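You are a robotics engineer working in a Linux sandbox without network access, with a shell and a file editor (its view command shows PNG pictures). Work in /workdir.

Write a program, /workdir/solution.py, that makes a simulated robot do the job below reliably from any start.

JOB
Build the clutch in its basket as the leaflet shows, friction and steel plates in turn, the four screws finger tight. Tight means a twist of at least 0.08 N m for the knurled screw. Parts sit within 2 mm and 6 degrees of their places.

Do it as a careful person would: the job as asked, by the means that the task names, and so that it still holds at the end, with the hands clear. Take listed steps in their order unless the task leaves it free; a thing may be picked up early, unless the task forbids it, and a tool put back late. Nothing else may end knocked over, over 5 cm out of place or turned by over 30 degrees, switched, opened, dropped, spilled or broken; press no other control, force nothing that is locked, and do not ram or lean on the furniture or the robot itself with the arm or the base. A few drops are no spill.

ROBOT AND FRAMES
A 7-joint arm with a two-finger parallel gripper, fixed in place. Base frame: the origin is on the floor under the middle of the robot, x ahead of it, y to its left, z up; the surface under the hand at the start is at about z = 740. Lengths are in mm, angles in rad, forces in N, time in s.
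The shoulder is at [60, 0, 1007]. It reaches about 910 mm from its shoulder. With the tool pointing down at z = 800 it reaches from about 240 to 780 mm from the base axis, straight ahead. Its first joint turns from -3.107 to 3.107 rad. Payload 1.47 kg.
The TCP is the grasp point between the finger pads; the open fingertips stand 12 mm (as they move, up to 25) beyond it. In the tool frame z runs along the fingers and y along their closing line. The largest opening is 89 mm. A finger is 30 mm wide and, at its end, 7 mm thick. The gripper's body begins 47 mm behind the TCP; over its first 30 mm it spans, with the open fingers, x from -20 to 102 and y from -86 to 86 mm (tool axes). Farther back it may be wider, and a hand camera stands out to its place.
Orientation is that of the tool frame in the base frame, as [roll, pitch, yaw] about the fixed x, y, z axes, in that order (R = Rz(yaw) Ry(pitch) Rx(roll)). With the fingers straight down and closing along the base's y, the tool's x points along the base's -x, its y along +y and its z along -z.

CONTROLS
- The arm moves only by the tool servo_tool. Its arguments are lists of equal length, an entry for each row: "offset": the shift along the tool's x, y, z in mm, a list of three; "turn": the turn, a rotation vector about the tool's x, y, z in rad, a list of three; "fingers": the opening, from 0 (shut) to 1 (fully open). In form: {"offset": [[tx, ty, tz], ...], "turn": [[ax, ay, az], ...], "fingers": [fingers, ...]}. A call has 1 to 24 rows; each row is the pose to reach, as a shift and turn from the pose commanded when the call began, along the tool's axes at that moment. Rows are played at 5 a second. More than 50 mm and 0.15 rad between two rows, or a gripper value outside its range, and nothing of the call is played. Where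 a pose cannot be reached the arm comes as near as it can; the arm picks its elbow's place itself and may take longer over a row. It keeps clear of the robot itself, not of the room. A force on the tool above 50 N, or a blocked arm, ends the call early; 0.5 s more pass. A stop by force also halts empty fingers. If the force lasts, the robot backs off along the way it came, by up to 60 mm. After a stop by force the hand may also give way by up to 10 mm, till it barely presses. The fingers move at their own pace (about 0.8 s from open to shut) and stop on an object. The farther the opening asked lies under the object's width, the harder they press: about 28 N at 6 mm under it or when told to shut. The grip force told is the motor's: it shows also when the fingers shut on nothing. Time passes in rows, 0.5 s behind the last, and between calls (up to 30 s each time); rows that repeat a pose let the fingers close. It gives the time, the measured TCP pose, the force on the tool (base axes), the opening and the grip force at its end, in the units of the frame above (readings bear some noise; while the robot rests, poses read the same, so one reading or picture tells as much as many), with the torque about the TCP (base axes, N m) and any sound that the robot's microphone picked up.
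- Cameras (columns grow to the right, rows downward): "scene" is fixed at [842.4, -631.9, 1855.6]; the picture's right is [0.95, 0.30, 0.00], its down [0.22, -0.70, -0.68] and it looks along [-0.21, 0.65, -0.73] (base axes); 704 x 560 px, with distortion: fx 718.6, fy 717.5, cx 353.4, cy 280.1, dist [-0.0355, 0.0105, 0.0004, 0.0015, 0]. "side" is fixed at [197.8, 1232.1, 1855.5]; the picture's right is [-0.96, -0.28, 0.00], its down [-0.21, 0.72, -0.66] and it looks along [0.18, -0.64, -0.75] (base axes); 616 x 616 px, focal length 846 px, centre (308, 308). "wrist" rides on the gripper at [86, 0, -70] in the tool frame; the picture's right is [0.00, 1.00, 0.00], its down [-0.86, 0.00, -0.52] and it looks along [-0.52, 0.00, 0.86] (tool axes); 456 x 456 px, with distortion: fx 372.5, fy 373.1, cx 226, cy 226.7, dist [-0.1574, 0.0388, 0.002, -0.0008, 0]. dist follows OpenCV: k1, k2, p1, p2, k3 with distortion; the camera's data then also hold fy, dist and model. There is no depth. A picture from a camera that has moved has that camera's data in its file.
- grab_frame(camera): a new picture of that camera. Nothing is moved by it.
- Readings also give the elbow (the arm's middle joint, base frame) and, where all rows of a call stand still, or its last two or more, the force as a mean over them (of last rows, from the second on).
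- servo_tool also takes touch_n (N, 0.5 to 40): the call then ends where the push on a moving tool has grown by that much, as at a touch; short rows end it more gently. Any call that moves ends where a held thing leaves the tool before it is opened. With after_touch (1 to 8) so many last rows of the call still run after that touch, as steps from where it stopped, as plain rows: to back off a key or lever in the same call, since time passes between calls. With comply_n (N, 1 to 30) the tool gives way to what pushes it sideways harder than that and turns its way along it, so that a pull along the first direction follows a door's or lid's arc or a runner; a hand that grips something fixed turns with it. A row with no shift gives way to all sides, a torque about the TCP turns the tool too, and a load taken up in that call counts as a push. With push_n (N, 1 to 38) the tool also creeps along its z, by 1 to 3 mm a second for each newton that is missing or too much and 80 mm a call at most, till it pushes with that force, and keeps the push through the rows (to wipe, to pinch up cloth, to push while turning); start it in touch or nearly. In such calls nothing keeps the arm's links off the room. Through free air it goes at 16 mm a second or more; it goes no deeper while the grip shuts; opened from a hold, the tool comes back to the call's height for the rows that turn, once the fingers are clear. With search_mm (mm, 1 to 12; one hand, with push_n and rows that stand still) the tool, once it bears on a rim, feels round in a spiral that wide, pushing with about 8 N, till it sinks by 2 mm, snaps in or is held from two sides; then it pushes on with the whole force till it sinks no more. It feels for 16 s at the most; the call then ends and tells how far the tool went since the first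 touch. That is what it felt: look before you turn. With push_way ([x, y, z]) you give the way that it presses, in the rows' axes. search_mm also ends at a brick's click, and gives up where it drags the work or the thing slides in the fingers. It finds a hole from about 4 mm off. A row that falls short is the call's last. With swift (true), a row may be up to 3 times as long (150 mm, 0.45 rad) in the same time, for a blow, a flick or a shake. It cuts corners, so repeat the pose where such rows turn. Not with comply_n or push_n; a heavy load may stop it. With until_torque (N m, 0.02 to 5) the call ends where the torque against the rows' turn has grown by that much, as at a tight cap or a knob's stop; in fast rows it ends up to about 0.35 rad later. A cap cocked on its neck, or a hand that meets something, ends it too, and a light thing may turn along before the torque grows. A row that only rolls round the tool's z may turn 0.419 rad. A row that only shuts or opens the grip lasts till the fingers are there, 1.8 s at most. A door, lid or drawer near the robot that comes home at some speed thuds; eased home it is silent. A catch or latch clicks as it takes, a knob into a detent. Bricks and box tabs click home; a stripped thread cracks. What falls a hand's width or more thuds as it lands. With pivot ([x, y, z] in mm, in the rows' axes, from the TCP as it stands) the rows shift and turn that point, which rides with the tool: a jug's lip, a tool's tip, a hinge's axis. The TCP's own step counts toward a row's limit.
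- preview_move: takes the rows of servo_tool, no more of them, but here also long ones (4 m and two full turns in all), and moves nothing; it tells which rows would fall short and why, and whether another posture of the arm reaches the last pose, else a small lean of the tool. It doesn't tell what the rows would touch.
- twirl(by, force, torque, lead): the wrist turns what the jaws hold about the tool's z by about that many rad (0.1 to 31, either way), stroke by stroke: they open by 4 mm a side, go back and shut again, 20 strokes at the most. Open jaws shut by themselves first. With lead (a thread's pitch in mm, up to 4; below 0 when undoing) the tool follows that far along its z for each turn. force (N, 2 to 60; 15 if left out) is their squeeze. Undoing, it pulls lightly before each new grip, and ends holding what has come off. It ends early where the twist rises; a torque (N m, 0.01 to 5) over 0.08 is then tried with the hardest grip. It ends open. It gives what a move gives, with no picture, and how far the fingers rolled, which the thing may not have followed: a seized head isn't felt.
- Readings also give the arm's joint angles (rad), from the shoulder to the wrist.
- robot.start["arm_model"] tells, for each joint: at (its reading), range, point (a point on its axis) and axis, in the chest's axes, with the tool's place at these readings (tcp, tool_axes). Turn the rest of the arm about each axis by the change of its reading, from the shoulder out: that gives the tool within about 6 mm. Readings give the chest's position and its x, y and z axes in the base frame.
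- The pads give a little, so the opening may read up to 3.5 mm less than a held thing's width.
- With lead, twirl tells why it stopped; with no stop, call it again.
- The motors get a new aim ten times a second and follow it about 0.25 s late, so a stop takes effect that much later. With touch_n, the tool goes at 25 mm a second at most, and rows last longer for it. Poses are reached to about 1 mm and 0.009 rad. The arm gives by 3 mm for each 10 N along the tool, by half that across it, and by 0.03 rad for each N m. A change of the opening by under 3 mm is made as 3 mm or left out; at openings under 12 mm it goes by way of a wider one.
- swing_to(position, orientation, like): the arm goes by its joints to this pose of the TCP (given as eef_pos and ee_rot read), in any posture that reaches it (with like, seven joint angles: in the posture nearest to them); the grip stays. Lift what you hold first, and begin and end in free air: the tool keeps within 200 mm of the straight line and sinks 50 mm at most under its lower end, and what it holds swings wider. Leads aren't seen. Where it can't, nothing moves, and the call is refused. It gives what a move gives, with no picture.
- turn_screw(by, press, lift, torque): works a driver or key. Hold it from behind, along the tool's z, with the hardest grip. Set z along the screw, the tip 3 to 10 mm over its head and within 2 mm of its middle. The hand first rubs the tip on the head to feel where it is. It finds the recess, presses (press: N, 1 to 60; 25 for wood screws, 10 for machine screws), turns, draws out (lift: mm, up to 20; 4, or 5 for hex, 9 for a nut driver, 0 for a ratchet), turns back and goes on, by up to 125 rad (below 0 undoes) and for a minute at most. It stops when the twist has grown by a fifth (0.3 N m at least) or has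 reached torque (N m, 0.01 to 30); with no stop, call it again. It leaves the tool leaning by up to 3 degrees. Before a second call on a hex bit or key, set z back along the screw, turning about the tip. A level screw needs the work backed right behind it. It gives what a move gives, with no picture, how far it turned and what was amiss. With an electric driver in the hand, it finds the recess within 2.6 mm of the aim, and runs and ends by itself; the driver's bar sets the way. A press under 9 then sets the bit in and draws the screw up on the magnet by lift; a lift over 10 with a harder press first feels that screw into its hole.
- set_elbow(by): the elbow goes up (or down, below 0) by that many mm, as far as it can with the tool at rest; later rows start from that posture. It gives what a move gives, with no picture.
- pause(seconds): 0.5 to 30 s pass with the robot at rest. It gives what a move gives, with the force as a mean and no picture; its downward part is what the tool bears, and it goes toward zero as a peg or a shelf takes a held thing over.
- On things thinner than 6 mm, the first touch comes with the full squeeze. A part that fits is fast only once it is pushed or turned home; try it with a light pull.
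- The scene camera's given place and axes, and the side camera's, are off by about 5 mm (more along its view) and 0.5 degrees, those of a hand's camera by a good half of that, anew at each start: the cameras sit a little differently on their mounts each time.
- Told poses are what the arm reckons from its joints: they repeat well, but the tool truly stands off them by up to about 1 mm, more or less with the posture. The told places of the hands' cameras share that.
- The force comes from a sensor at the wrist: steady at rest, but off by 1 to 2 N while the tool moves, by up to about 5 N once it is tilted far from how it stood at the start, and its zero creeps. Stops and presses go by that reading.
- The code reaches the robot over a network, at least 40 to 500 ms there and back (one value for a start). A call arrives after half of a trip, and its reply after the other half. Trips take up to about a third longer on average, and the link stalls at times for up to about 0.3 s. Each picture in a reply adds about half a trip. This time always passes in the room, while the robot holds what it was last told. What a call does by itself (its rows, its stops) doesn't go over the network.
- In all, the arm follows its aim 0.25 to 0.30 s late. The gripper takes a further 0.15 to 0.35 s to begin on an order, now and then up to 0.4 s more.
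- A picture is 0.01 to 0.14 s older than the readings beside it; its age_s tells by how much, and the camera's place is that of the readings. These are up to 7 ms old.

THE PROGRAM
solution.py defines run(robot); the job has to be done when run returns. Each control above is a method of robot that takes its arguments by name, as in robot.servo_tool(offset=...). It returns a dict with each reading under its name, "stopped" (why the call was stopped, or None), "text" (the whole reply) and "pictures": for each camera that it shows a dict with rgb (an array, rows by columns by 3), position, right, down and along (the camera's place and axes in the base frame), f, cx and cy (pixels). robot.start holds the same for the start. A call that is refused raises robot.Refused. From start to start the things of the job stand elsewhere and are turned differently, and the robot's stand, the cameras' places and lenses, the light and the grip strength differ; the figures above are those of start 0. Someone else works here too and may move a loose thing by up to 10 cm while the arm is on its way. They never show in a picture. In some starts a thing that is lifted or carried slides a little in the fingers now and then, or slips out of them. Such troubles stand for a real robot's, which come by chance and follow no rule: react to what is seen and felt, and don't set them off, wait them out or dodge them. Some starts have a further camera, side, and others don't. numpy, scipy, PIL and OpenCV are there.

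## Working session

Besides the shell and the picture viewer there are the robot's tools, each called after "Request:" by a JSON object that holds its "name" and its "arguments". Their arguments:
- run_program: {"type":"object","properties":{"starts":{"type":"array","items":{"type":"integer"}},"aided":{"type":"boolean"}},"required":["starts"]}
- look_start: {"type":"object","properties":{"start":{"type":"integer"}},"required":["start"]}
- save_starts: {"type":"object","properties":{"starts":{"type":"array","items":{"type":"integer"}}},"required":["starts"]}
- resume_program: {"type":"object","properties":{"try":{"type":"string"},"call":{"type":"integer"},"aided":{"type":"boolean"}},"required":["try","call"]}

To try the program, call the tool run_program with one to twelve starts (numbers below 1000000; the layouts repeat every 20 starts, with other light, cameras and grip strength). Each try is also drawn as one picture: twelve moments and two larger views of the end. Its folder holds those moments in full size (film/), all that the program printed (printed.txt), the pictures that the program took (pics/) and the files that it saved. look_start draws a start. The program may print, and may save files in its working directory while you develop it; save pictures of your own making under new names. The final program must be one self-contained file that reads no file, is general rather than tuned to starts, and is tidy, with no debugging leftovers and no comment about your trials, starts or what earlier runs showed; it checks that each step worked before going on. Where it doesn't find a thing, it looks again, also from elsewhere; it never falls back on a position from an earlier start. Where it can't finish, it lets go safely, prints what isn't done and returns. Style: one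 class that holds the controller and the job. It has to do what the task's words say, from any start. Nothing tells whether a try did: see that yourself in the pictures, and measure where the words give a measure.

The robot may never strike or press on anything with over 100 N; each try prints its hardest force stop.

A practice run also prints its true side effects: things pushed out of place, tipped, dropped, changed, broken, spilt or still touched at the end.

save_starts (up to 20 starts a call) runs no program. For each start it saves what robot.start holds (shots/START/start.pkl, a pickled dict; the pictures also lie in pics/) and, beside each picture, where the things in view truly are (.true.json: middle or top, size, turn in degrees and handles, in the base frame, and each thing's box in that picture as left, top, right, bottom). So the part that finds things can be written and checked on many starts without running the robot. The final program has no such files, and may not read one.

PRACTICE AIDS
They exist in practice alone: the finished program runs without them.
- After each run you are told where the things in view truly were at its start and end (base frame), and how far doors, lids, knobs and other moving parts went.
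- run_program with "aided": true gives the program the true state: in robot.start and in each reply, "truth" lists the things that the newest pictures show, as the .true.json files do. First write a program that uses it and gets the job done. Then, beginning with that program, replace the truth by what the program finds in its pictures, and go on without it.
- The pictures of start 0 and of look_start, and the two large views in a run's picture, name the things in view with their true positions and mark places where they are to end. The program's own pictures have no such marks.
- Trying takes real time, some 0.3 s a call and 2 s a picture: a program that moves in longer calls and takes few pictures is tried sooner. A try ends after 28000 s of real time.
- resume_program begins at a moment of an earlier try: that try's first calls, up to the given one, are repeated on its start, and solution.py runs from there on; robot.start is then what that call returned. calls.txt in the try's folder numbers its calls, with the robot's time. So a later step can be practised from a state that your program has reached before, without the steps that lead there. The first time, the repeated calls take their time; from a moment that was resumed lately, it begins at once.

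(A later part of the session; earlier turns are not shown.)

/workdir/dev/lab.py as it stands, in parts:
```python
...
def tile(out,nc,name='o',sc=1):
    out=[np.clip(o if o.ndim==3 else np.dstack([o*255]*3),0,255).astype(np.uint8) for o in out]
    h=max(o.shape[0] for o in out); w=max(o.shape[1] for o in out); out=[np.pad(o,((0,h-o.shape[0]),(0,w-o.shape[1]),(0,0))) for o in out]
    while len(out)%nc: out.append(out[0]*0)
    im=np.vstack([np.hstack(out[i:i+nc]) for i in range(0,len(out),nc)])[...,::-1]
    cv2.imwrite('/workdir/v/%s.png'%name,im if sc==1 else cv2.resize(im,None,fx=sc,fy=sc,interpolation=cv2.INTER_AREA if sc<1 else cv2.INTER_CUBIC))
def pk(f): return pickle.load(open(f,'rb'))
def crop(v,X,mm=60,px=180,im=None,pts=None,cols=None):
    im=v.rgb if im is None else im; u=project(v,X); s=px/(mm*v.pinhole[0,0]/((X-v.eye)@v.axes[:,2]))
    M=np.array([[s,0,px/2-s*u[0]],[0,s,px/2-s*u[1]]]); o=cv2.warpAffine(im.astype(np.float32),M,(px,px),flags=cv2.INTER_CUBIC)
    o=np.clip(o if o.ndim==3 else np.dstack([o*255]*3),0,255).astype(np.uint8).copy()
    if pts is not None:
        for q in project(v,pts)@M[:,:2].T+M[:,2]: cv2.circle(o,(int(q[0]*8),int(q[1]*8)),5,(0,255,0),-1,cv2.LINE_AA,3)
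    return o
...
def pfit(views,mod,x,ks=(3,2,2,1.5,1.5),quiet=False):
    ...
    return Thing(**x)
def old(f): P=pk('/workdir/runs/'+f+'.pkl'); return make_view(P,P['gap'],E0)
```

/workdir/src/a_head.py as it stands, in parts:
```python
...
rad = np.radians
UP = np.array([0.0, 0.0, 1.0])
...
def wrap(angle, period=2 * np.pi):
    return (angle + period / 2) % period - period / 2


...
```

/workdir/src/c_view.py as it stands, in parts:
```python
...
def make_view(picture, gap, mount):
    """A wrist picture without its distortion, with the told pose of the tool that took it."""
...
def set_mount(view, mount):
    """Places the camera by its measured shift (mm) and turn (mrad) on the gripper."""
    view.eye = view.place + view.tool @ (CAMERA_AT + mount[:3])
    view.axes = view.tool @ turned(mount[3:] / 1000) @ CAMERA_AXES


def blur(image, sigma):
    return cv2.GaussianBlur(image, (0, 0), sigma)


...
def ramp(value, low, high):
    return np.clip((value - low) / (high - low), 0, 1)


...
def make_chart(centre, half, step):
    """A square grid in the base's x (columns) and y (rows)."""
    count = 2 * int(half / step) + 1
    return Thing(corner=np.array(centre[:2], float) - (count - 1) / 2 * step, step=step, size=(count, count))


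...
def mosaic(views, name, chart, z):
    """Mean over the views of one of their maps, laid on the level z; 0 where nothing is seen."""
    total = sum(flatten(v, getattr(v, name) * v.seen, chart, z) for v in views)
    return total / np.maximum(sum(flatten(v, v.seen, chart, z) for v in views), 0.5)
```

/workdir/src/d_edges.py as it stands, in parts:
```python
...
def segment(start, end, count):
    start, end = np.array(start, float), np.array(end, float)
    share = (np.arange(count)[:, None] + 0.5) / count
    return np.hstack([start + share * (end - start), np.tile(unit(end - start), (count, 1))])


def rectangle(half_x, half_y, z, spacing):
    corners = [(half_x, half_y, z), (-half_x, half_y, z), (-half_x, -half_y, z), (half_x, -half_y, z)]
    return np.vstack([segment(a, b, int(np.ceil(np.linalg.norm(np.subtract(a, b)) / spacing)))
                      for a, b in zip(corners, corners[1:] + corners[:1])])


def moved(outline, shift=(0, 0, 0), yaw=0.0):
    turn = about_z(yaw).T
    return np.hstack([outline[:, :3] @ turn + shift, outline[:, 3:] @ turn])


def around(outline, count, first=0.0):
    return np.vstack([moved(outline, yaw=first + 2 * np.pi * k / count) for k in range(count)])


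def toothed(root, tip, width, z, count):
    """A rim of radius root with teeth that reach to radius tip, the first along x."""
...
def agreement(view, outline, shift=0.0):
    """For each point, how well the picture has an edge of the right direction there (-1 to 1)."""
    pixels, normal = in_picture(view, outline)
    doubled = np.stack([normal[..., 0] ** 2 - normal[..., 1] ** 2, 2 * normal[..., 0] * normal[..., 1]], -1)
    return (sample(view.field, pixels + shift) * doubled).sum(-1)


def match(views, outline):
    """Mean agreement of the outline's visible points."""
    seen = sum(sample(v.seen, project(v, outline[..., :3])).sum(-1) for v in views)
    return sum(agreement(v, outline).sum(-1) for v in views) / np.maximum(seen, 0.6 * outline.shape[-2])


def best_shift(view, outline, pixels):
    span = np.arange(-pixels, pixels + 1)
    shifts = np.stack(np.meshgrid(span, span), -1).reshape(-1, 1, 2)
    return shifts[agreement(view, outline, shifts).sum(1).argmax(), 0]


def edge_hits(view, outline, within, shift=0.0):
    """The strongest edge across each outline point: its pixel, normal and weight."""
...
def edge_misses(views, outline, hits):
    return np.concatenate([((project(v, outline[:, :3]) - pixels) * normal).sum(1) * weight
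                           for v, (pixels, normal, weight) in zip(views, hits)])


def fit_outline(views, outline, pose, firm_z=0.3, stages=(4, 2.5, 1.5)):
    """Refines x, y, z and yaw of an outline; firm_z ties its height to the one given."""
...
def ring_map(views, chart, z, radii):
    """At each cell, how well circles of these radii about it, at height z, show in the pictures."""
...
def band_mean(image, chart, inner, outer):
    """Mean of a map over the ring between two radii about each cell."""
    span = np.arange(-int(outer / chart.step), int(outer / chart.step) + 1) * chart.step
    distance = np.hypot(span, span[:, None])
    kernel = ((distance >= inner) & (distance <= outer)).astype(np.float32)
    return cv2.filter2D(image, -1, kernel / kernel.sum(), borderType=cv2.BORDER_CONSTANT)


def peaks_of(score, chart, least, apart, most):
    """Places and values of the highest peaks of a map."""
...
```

View /workdir/v/o.png

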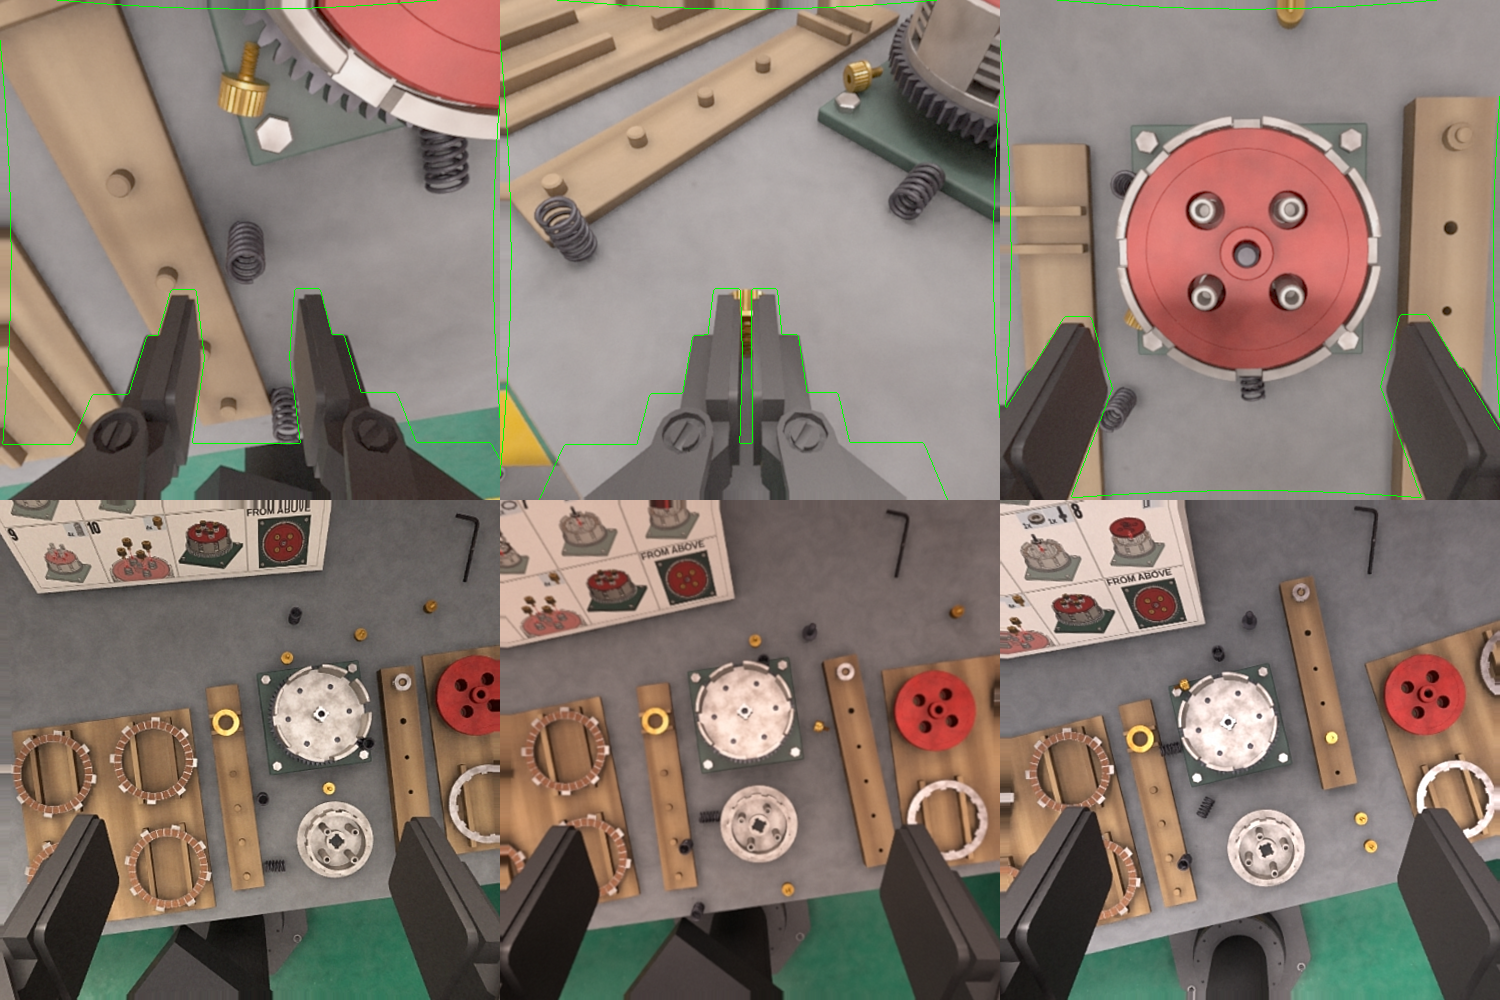

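```bash
cd /workdir; sed -i "s/return make_view(P,P\['gap'\],E0)/return make_view(P,P.get('gap',88.8),E0)/" dev/lab.py; python3 - <<'E'
exec(open('/workdir/dev/lab.py').read())
vs=[old('006_start0/cal%d'%i) for i in range(7)]+[old('004_start0/basket_%s'%n) for n in('45_45','45_60','45_90','-45_45','-45_60','-45_90')]
C=np.array([586.8,361.75,0]); Y=rad(44.65)
def wall(x):
    sp=rad(45)-(x.w+2)/60
    side=[segment((x.ri,s*x.w/2,x.z),(x.ro,s*x.w/2,x.z),2) for s in(1,-1)]
    return moved(around(np.vstack([arc(x.ri,x.z,6,rad(22.5),sp),arc(x.ro,x.z,6,rad(22.5),sp)]+side),8),C,Y)
a=pfit(vs,wall,dict(ri=58,ro=62.5,z=816.5,w=13.4),ks=(5,3,2,2,1.5))
fl=lambda x:moved(np.vstack([around(moved(arc(x.r,x.zf,16),(x.R,0,0)),6,rad(30)),arc(x.h,x.zs,16)]),[x.x,x.y,0],rad(x.a))
b=pfit(vs,fl,dict(r=3.5,R=42,zf=784.7,zs=804.5,h=4.1,x=586.8,y=361.75,a=44.65))
bs=lambda x:moved(np.vstack([rectangle(x.h,x.h,x.z,8),around(moved(arc(x.r,x.zb,12),(x.b,x.b,0)),4)]),C,Y)
vs2=vs+[old('014_start0/'+n) for n in('s0','a2','s2')]
c=pfit(vs2,bs,dict(h=75,z=749.5,r=6,b=64,zb=754),ks=(5,3,2,2,1.5))
E=np.vstack([wall(a),fl(b),bs(c),moved(arc(72,762,120),C)])
tile([crop(v,C+790*UP,200,420,pts=E[:,:3]) for v in (vs[0],vs[7],vs[9],vs[10])]+[crop(v,np.array([510,380,760.]),90,420,pts=E[:,:3]) for v in vs2[-3:-1]],3)
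E
```

```text
{'ri': 58.44, 'ro': 62.21, 'z': 816.2, 'w': 13.75} med 0.53
{'r': 3.75, 'R': 42.03, 'zf': 784.68, 'zs': 804.56, 'h': 4.12, 'x': 586.84, 'y': 361.76, 'a': 44.74} med 0.2
{'h': 75.06, 'z': 748.43, 'r': 6.26, 'b': 63.04, 'zb': 754.97} med 0.4
```

View /workdir/v/o.png

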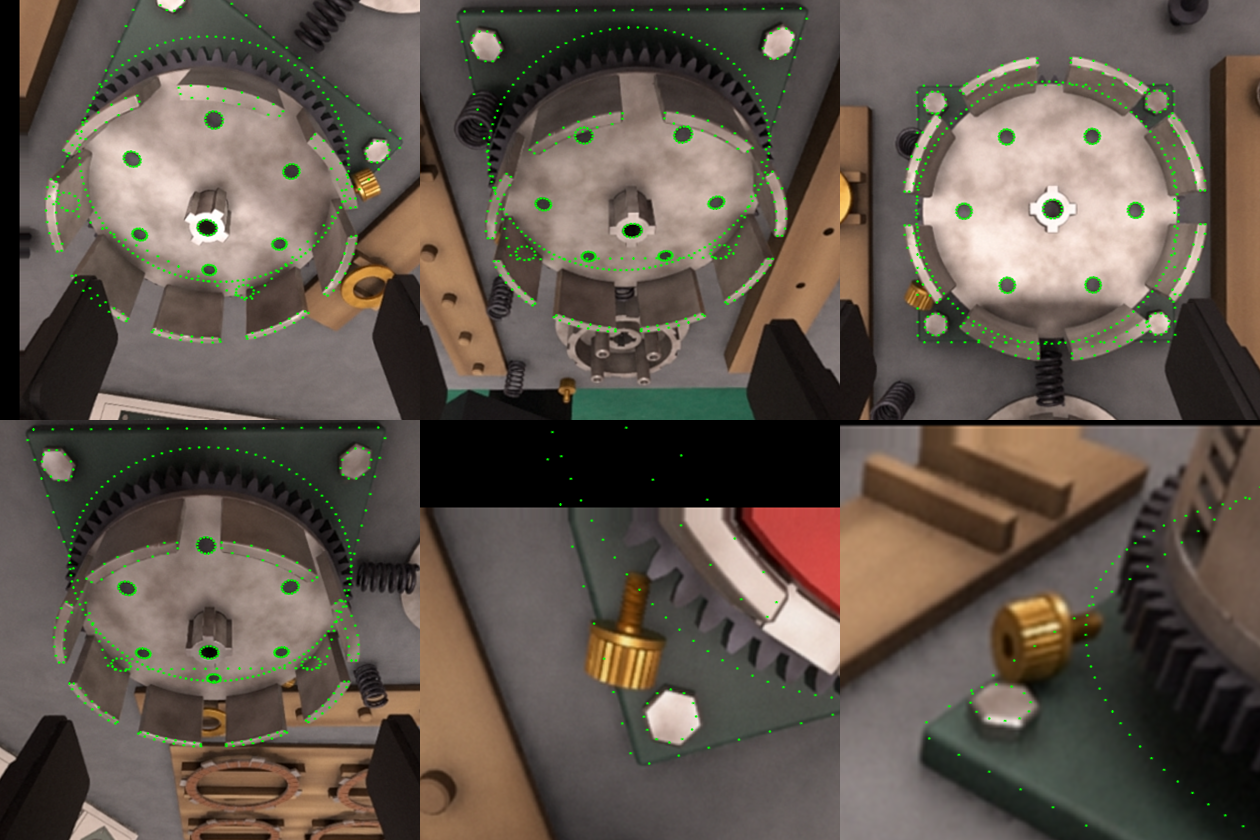

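```bash
cd /workdir; python3 - <<'E'
exec(open('/workdir/dev/lab.py').read())
vs=[old('006_start0/cal%d'%i) for i in range(7)]+[old('004_start0/basket_%s'%n) for n in('45_45','45_60','45_90','-45_45','-45_60','-45_90')]
C=np.array([586.84,361.76,0]); Y=rad(44.74)
def wall(x):
    sp=rad(45)-(x.w+2)/60
    side=[segment((x.ri,s*x.w/2,x.z),(x.ro,s*x.w/2,x.z),2) for s in(1,-1)]
    return moved(around(np.vstack([arc(x.ri,x.z,6,rad(22.5),sp),arc(x.ro,x.z,6,rad(22.5),sp)]+side),8),C,Y)
print([(z,round(match(vs,wall(Thing(ri=58,ro=62.5,z=z,w=13.4))),2)) for z in range(810,824)])
z=max(range(810,824),key=lambda z:match(vs,wall(Thing(ri=58,ro=62.5,z=z,w=13.4))))
a=pfit(vs,wall,dict(ri=58,ro=62.5,z=z,w=13.4),ks=(2,2,1.5))
vs2=[old('014_start0/'+n) for n in('s0','a2','a5')]
E=np.vstack([wall(a),moved(arc(71,778,160),C),moved(arc(71,768,160),C),moved(rectangle(75,75,749.7,4),C,Y)])
tile([crop(vs[7],C+790*UP,200,500,pts=E[:,:3])]+[crop(v,np.array([520,370,770.]),90,500,pts=E[:,:3],im=v.rgb**.6*9) for v in vs2[:2]],3)
E
```

```text
[(810, np.float64(0.19)), (811, np.float64(0.23)), (812, np.float64(0.28)), (813, np.float64(0.3)), (814, np.float64(0.34)), (815, np.float64(0.47)), (816, np.float64(0.76)), (817, np.float64(0.71)), (818, np.float64(0.46)), (819, np.float64(0.3)), (820, np.float64(0.26)), (821, np.float64(0.2)), (822, np.float64(0.15)), (823, np.float64(0.12))]
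{'ri': 58.43, 'ro': 62.2, 'z': 816.21, 'w': 13.81} med 0.51
```

View /workdir/v/o.png

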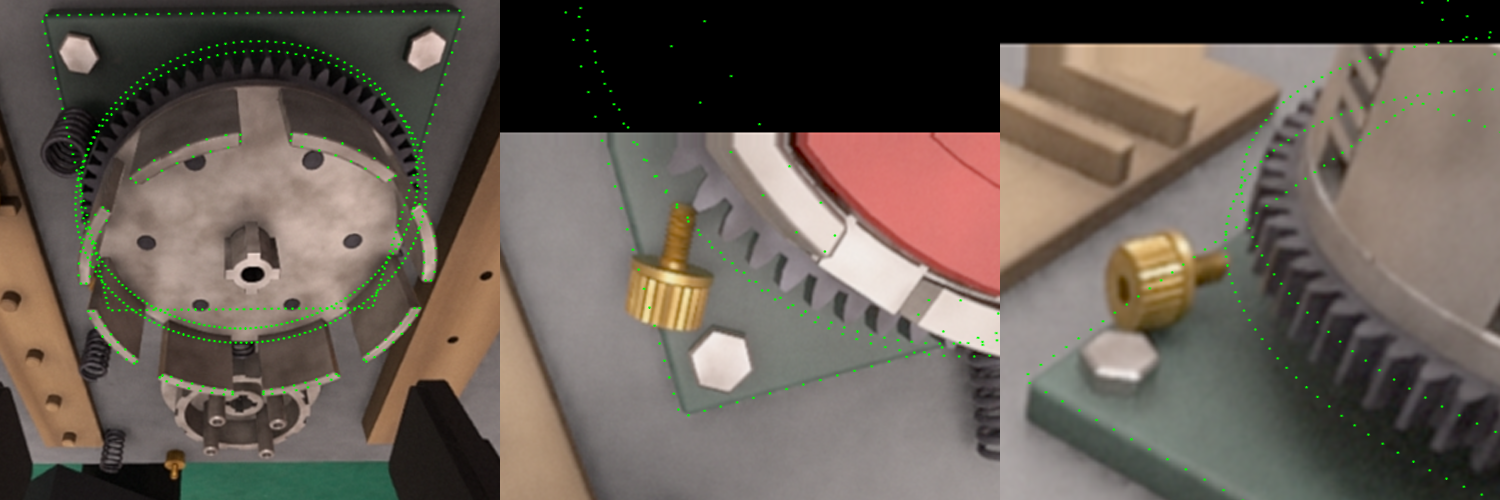

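```bash
cd /workdir; cat > src/e_parts.py <<'E'

# ---------------------------------------------------------------- the parts' shapes, z from their foot

RIVETS = np.vstack([around(moved(arc(3.75, 45, 16), (42, 0, 0)), 6, rad(30)), arc(4.1, 64.9, 16)])
WALL = around(np.vstack([arc(r, 76.5, 6, rad(22.5), rad(30)) for r in (58.4, 62.2)]
                        + [segment((58, y, 76.5), (62, y, 76.5), 2) for y in (6.9, -6.9)]), 8)
BASE = np.vstack([rectangle(75, 75, 10, 8), around(moved(arc(6.2, 15, 8), (63, 63, 0)), 4)])
POST_TOPS = around(moved(np.vstack([arc(4.8, 42, 12), arc(3.1, 42, 8)]), (27, 0, 0)), 4, rad(45))
CUPS = around(moved(arc(8.9, 20, 16), (27, 0, 0)), 4, rad(45))

FLAT = {
    "washer": Thing(outline=np.vstack([arc(18.9, 3, 32), arc(11.1, 3, 24)]), fold=0, radius=19, height=3,
                    rings=(3, (11.1, 18.9)), foot=17, count=1),
    "bearing": Thing(outline=np.vstack([arc(11.9, 5, 28), arc(5.65, 5, 16)]), fold=0, radius=12, height=5,
                     rings=(5, (5.65, 11.9)), foot=27, count=1),
    "hub": Thing(outline=np.vstack([arc(56.1, 4), arc(38.9, 24.5), toothed(43.1, 45.6, 14, 24.5, 12) @ np.eye(6),
                                    POST_TOPS]), fold=4, radius=56.5, height=42,
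                 rings=(4, (56.1,)), foot=0, count=1),
    "friction plate": Thing(outline=np.vstack([arc(46.1, 3, 64), toothed(57.3, 62.5, 12.4, 3, 8)]), fold=8,
                            radius=62.5, height=3, rings=(3, (46.1, 57.3)), foot=16, count=4),
    "steel plate": Thing(outline=np.vstack([arc(56.5, 2, 64), toothed(46.3, 43.6, 8.6, 2, 12)]), fold=12,
                         radius=56.5, height=2, rings=(2, (45.5, 56.5)), foot=16, count=3),
    "pressure plate": Thing(outline=np.vstack([arc(56.3, 20), CUPS, arc(11.7, 30, 16), arc(6.4, 30, 12)]), fold=4,
                            radius=56.5, height=30, rings=(20, (56.3,)), foot=6, count=1),
}


def paint(view, grey):
    """Adds maps (0 to 1) of the materials to a view; grey is the table's colour."""
    logs = np.log(blur(view.rgb, 0.7) + 6) - np.log(grey + 6).astype(np.float32)
    red, blue, view.light = logs[..., 0] - logs[..., 1], logs[..., 2] - logs[..., 1], logs.mean(2)
    view.red_, view.blue_ = red, blue
    view.plain = ramp(np.hypot(red, blue), 0.2, 0.1)
    view.green = ramp(red, -0.12, -0.25)
    view.red = ramp(red, 0.55, 0.8) * ramp(blue, -0.4, -0.25)


def table_grey(view):
    """The commonest colour among the dull ones."""
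    rgb = view.rgb[view.seen > 0]
    dull = rgb[(np.ptp(rgb, axis=1) < 0.27 * rgb.max(1)) & (rgb.max(1) > 40)]
    counts, edges = np.histogram(dull.mean(1), np.arange(30, 230, 10))
    level = edges[np.convolve(counts, [1, 2, 1], "same").argmax()] + 5
    return np.median(dull[abs(dull.mean(1) - level) < 15], axis=0)


def spot_basket(view, table):
    """Rough place of the basket: its round wall, with the green base on all sides."""
    chart = make_chart(view.eye + view.axes[:, 2] * (view.eye[2] - table), 450, 1.5)
    green, sides = mosaic([view], "green", chart, table + 10), []
    span = np.arange(-60, 61) * chart.step
    distance, angle = np.hypot(span, span[:, None]), np.arctan2(span[:, None], span)
    for side in np.arange(4) * np.pi / 2:
        kernel = ((distance > 68) & (distance < 90) & (abs(wrap(angle - side)) < 1.05)).astype(np.float32)
        sides.append(cv2.filter2D(green, -1, kernel / kernel.sum()))
    based = ramp(np.sort(sides, axis=0)[1], 0.03, 0.15) * ramp(band_mean(green, chart, 0, 40), 0.3, 0.1)
    found = peaks_of(ring_map([view], chart, table + 76.5, (58.4, 62.2)) * based, chart, 0.2, 50, 1)
    return np.r_[found[0][0], table] if found else None


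def calibrate(views, place):
    """Fits the basket's pose and the camera's mount together; returns both and the match."""
    rim = moved(np.vstack([arc(58.4, 76.5), arc(62.2, 76.5), arc(4.1, 64.9, 16)]), place)
    shifts = [best_shift(v, rim, 20) for v in views]
    whole = np.vstack([RIVETS, WALL, BASE])
    yaws = np.arange(0, np.pi, rad(1.5))
    turns = np.array([moved(whole, place, yaw) for yaw in yaws])
    yaw = yaws[sum(agreement(v, turns, s).sum(1) for v, s in zip(views, shifts)).argmax()]
    first = np.r_[place, yaw, np.zeros(6)]
    state, tie = first.copy(), np.r_[0, 0, 0.05, 0, [0.2] * 3, [0.1] * 3]
    for outline, pixels, within in ((whole, 20, 3), (whole, 3, 2), (RIVETS, 0, 2), (RIVETS, 0, 1.5)):
        placed = moved(outline, state[:3], state[3])
        hits = [edge_hits(v, placed, within, best_shift(v, placed, pixels)) for v in views]

        def misses(s):
            for view in views:
                set_mount(view, s[4:])
            return np.r_[edge_misses(views, moved(outline, s[:3], s[3]), hits), (s - first) * tie]

        state = least_squares(misses, state, loss="soft_l1", f_scale=0.4, x_scale="jac", max_nfev=20).x
        misses(state)
    return state[:4], state[4:], match(views, moved(RIVETS, state[:3], state[3]))

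E
cat >> dev/lab.py <<'E'
def load(s):
    D=Thing(**pk(sorted(glob.glob(f'/workdir/runs/02*_start{s}/all.pkl'))[-1])); D.v={k:make_view(P,P['gap'],np.zeros(6)) for k,P in D.pics.items()}
    D.grey=table_grey(D.v['over'])
    for v in D.v.values(): paint(v,D.grey)
    D.place=spot_basket(D.v['over'],740); D.basket,D.mount,D.q=calibrate([D.v[k] for k in D.v if k.startswith('cal')],D.place)
    for v in D.v.values(): set_mount(v,D.mount)
    D.grid=[D.v[k] for k in D.v if k.startswith('grid')]; D.table=D.basket[2]
    return D
E
python3 - <<'E'
exec(open('/workdir/dev/lab.py').read())
out=[]
for s in (20,21,22,23):
    t=time.time(); D=load(s); print(s,D.grey,D.place,D.basket[:3],np.degrees(D.basket[3]).round(2),D.mount,round(D.q,2),round(time.time()-t,1),np.mean([v.place-D.pics[k]['told'] for k,v in D.v.items()],0),np.std([v.place-D.pics[k]['told'] for k,v in D.v.items()],0))
    vs=[D.v[k] for k in D.v if k.startswith('cal')]
    print('   per view',[ (fit_outline([v],RIVETS,D.basket,firm_z=30)-D.basket)[:2].round(2).tolist() for v in vs+[D.v['grid7'],D.v['over']]])
    b,m,q=calibrate(vs+[D.v['grid7'],D.v['over'],D.v['grid2']],D.place) if [set_mount(v,np.zeros(6)) for v in D.v.values()] else 0; print('   ',b[:3],m)
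    v=D.v['over']; out.append(np.dstack([v.red_*200+128,v.light*60+128,-v.blue_*200]))
tile(out,4,sc=.75)
E
```

```text
Traceback (most recent call last):
  File "<stdin>", line 4, in <module>
  File "<string>", line 34, in load
  File "<string>", line 428, in calibrate
  File "<string>", line 246, in moved
TypeError: unsupported operand type(s) for +: 'float' and 'NoneType'
```

```bash
cd /workdir; ls; ls src dev runs; wc -l src/* dev/*.py; cat src/a_head.py src/b_arm.py
```

```text
dev
pics
runs
shots
solution.py
src
start0
v
dev:
base.py
cam.py
ctl.py
e1.py
e2.py
e3.py
e4.py
e5.py
e6.py
e7.py
e8.py
e9.py
lab.py
m1.py
m2.py
ms.py
show.py
t1.py

runs:
002_start0
003_start0
004_start0
006_start0
007_start0
008_start0
009_start0
010_start0
011_start0
012_start0
012_start1
013_start0
014_start0
015_start0
016_start0
017_start0
018_start0
019_start0
020_start20
020_start21
020_start22
020_start23

src:
a_head.py
b_arm.py
c_view.py
d_edges.py
e_parts.py
   69 src/a_head.py
   40 src/b_arm.py
  113 src/c_view.py
  143 src/d_edges.py
   83 src/e_parts.py
   67 dev/base.py
   25 dev/cam.py
   72 dev/ctl.py
   21 dev/e1.py
   52 dev/e2.py
    6 dev/e3.py
   12 dev/e4.py
    8 dev/e5.py
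   10 dev/e6.py
   20 dev/e7.py
   15 dev/e8.py
   13 dev/e9.py
   37 dev/lab.py
   14 dev/m1.py
   33 dev/m2.py
   54 dev/ms.py
    9 dev/show.py
   10 dev/t1.py
  926 total
"""Builds a multi-plate clutch in its basket, guided by the wrist camera and the force sensor."""
from types import SimpleNamespace as Thing

import cv2
import numpy as np
from scipy.optimize import least_squares
from scipy.spatial.transform import Rotation

rad = np.radians
UP = np.array([0.0, 0.0, 1.0])
FULL_GAP = 88.8
SIDE = 500
SHOULDER = np.array([60.0, 0.0, 1007.0])
CAMERA_AT = np.array([86.0, 0.0, -70.0])
CAMERA_AXES = np.array([[0.0, -0.8554, -0.518], [1.0, 0.0, 0.0], [0.0, -0.518, 0.8554]])


# ---------------------------------------------------------------- geometry

def unit(v):
    v = np.asarray(v, float)
    return v / np.maximum(np.linalg.norm(v, axis=-1, keepdims=True), 1e-12)


def wrap(angle, period=2 * np.pi):
    return (angle + period / 2) % period - period / 2


def heading(yaw):
    return np.array([np.cos(yaw), np.sin(yaw), 0.0])


def about_z(angle):
    c, s = np.cos(angle), np.sin(angle)
    return np.array([[c, -s, 0.0], [s, c, 0.0], [0.0, 0.0, 1.0]])


def turned(vector):
    return cv2.Rodrigues(np.asarray(vector, float))[0]


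def turn_between(a, b):
    """Rotation vector, in the axes of a, that leads from orientation a to b."""
    return Rotation.from_matrix(a.T @ b).as_rotvec()


def tool_axes(yaw, tilt):
    """Tool with a level closing line, its camera side towards yaw and raised by tilt."""
    c, s = np.cos(tilt), np.sin(tilt)
    return about_z(yaw) @ np.array([[c, 0.0, s], [0.0, -1.0, 0.0], [s, 0.0, -c]])


def yaw_and_tilt(axes):
    yaw = np.arctan2(axes[0, 1], -axes[1, 1])
    return yaw, np.arctan2(axes[2, 0], -axes[2, 2])


def bearing(point):
    return np.arctan2(point[1] - SHOULDER[1], point[0] - SHOULDER[0])


def reach(point):
    return np.hypot(point[0] - SHOULDER[0], point[1] - SHOULDER[1])


def tip_length(gap):
    """How far the fingertips stand beyond the TCP at an opening."""
    return np.sqrt(55.0 ** 2 - (gap / 2 - 8.935) ** 2) - 30.04


# ---------------------------------------------------------------- the arm

def arm_from(start):
    model, chest = start["arm_model"], np.array(start["chest position"], float)
    return Thing(at=np.array(model["at"]), range=np.array(model["range"]),
                 point=np.array(model["point"]) + chest, axis=unit(model["axis"]),
                 tcp=np.array(model["tcp"]) + chest, axes=np.array(model["tool_axes"]).T)


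def forward(arm, joints):
    """TCP, tool axes, and each joint's point and axis."""
    turn, shift = np.eye(3), np.zeros(3)
    points, axes = np.zeros((7, 3)), np.zeros((7, 3))
    for i in range(7):
        points[i], axes[i] = turn @ arm.point[i] + shift, turn @ arm.axis[i]
        turn = turn @ turned(arm.axis[i] * (joints[i] - arm.at[i]))
        shift = points[i] - turn @ arm.point[i]
    return turn @ arm.tcp + shift, turn @ arm.axes, points, axes


def posture(arm, place, axes):
    """Joint angles with the elbow up that reach a pose with room to spare, or None."""
    if np.linalg.norm(place - 247 * axes[:, 2] - SHOULDER) > 730:
        return None
    facing = bearing(place - 200 * axes[:, 2])
    joints = np.array([facing, 0.3, 0, 1.7, 0, 1.4, -wrap(yaw_and_tilt(axes)[0] - facing)])
    free = [0, 1, 3, 4, 5, 6]
    for _ in range(40):
        tcp, now, points, hinges = forward(arm, joints)
        miss = np.r_[(place - tcp) / 300, cv2.Rodrigues(axes @ now.T)[0].ravel()]
        if np.abs(miss).max() < 1e-3:
            within = (joints > arm.range[:, 0] + 0.1) & (joints < arm.range[:, 1] - 0.1)
            stretch = np.linalg.norm(points[5] - SHOULDER)
            return joints if within.all() and stretch < 643 and points[5, 2] > 830 else None
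        rates = np.c_[np.cross(hinges, tcp - points) / 300, hinges][free].T
        step = np.linalg.solve(rates.T @ rates + 1e-4 * np.eye(6), rates.T @ miss)
        joints[free] += step / max(1.0, np.abs(step).max() / 0.3)
    return None
```

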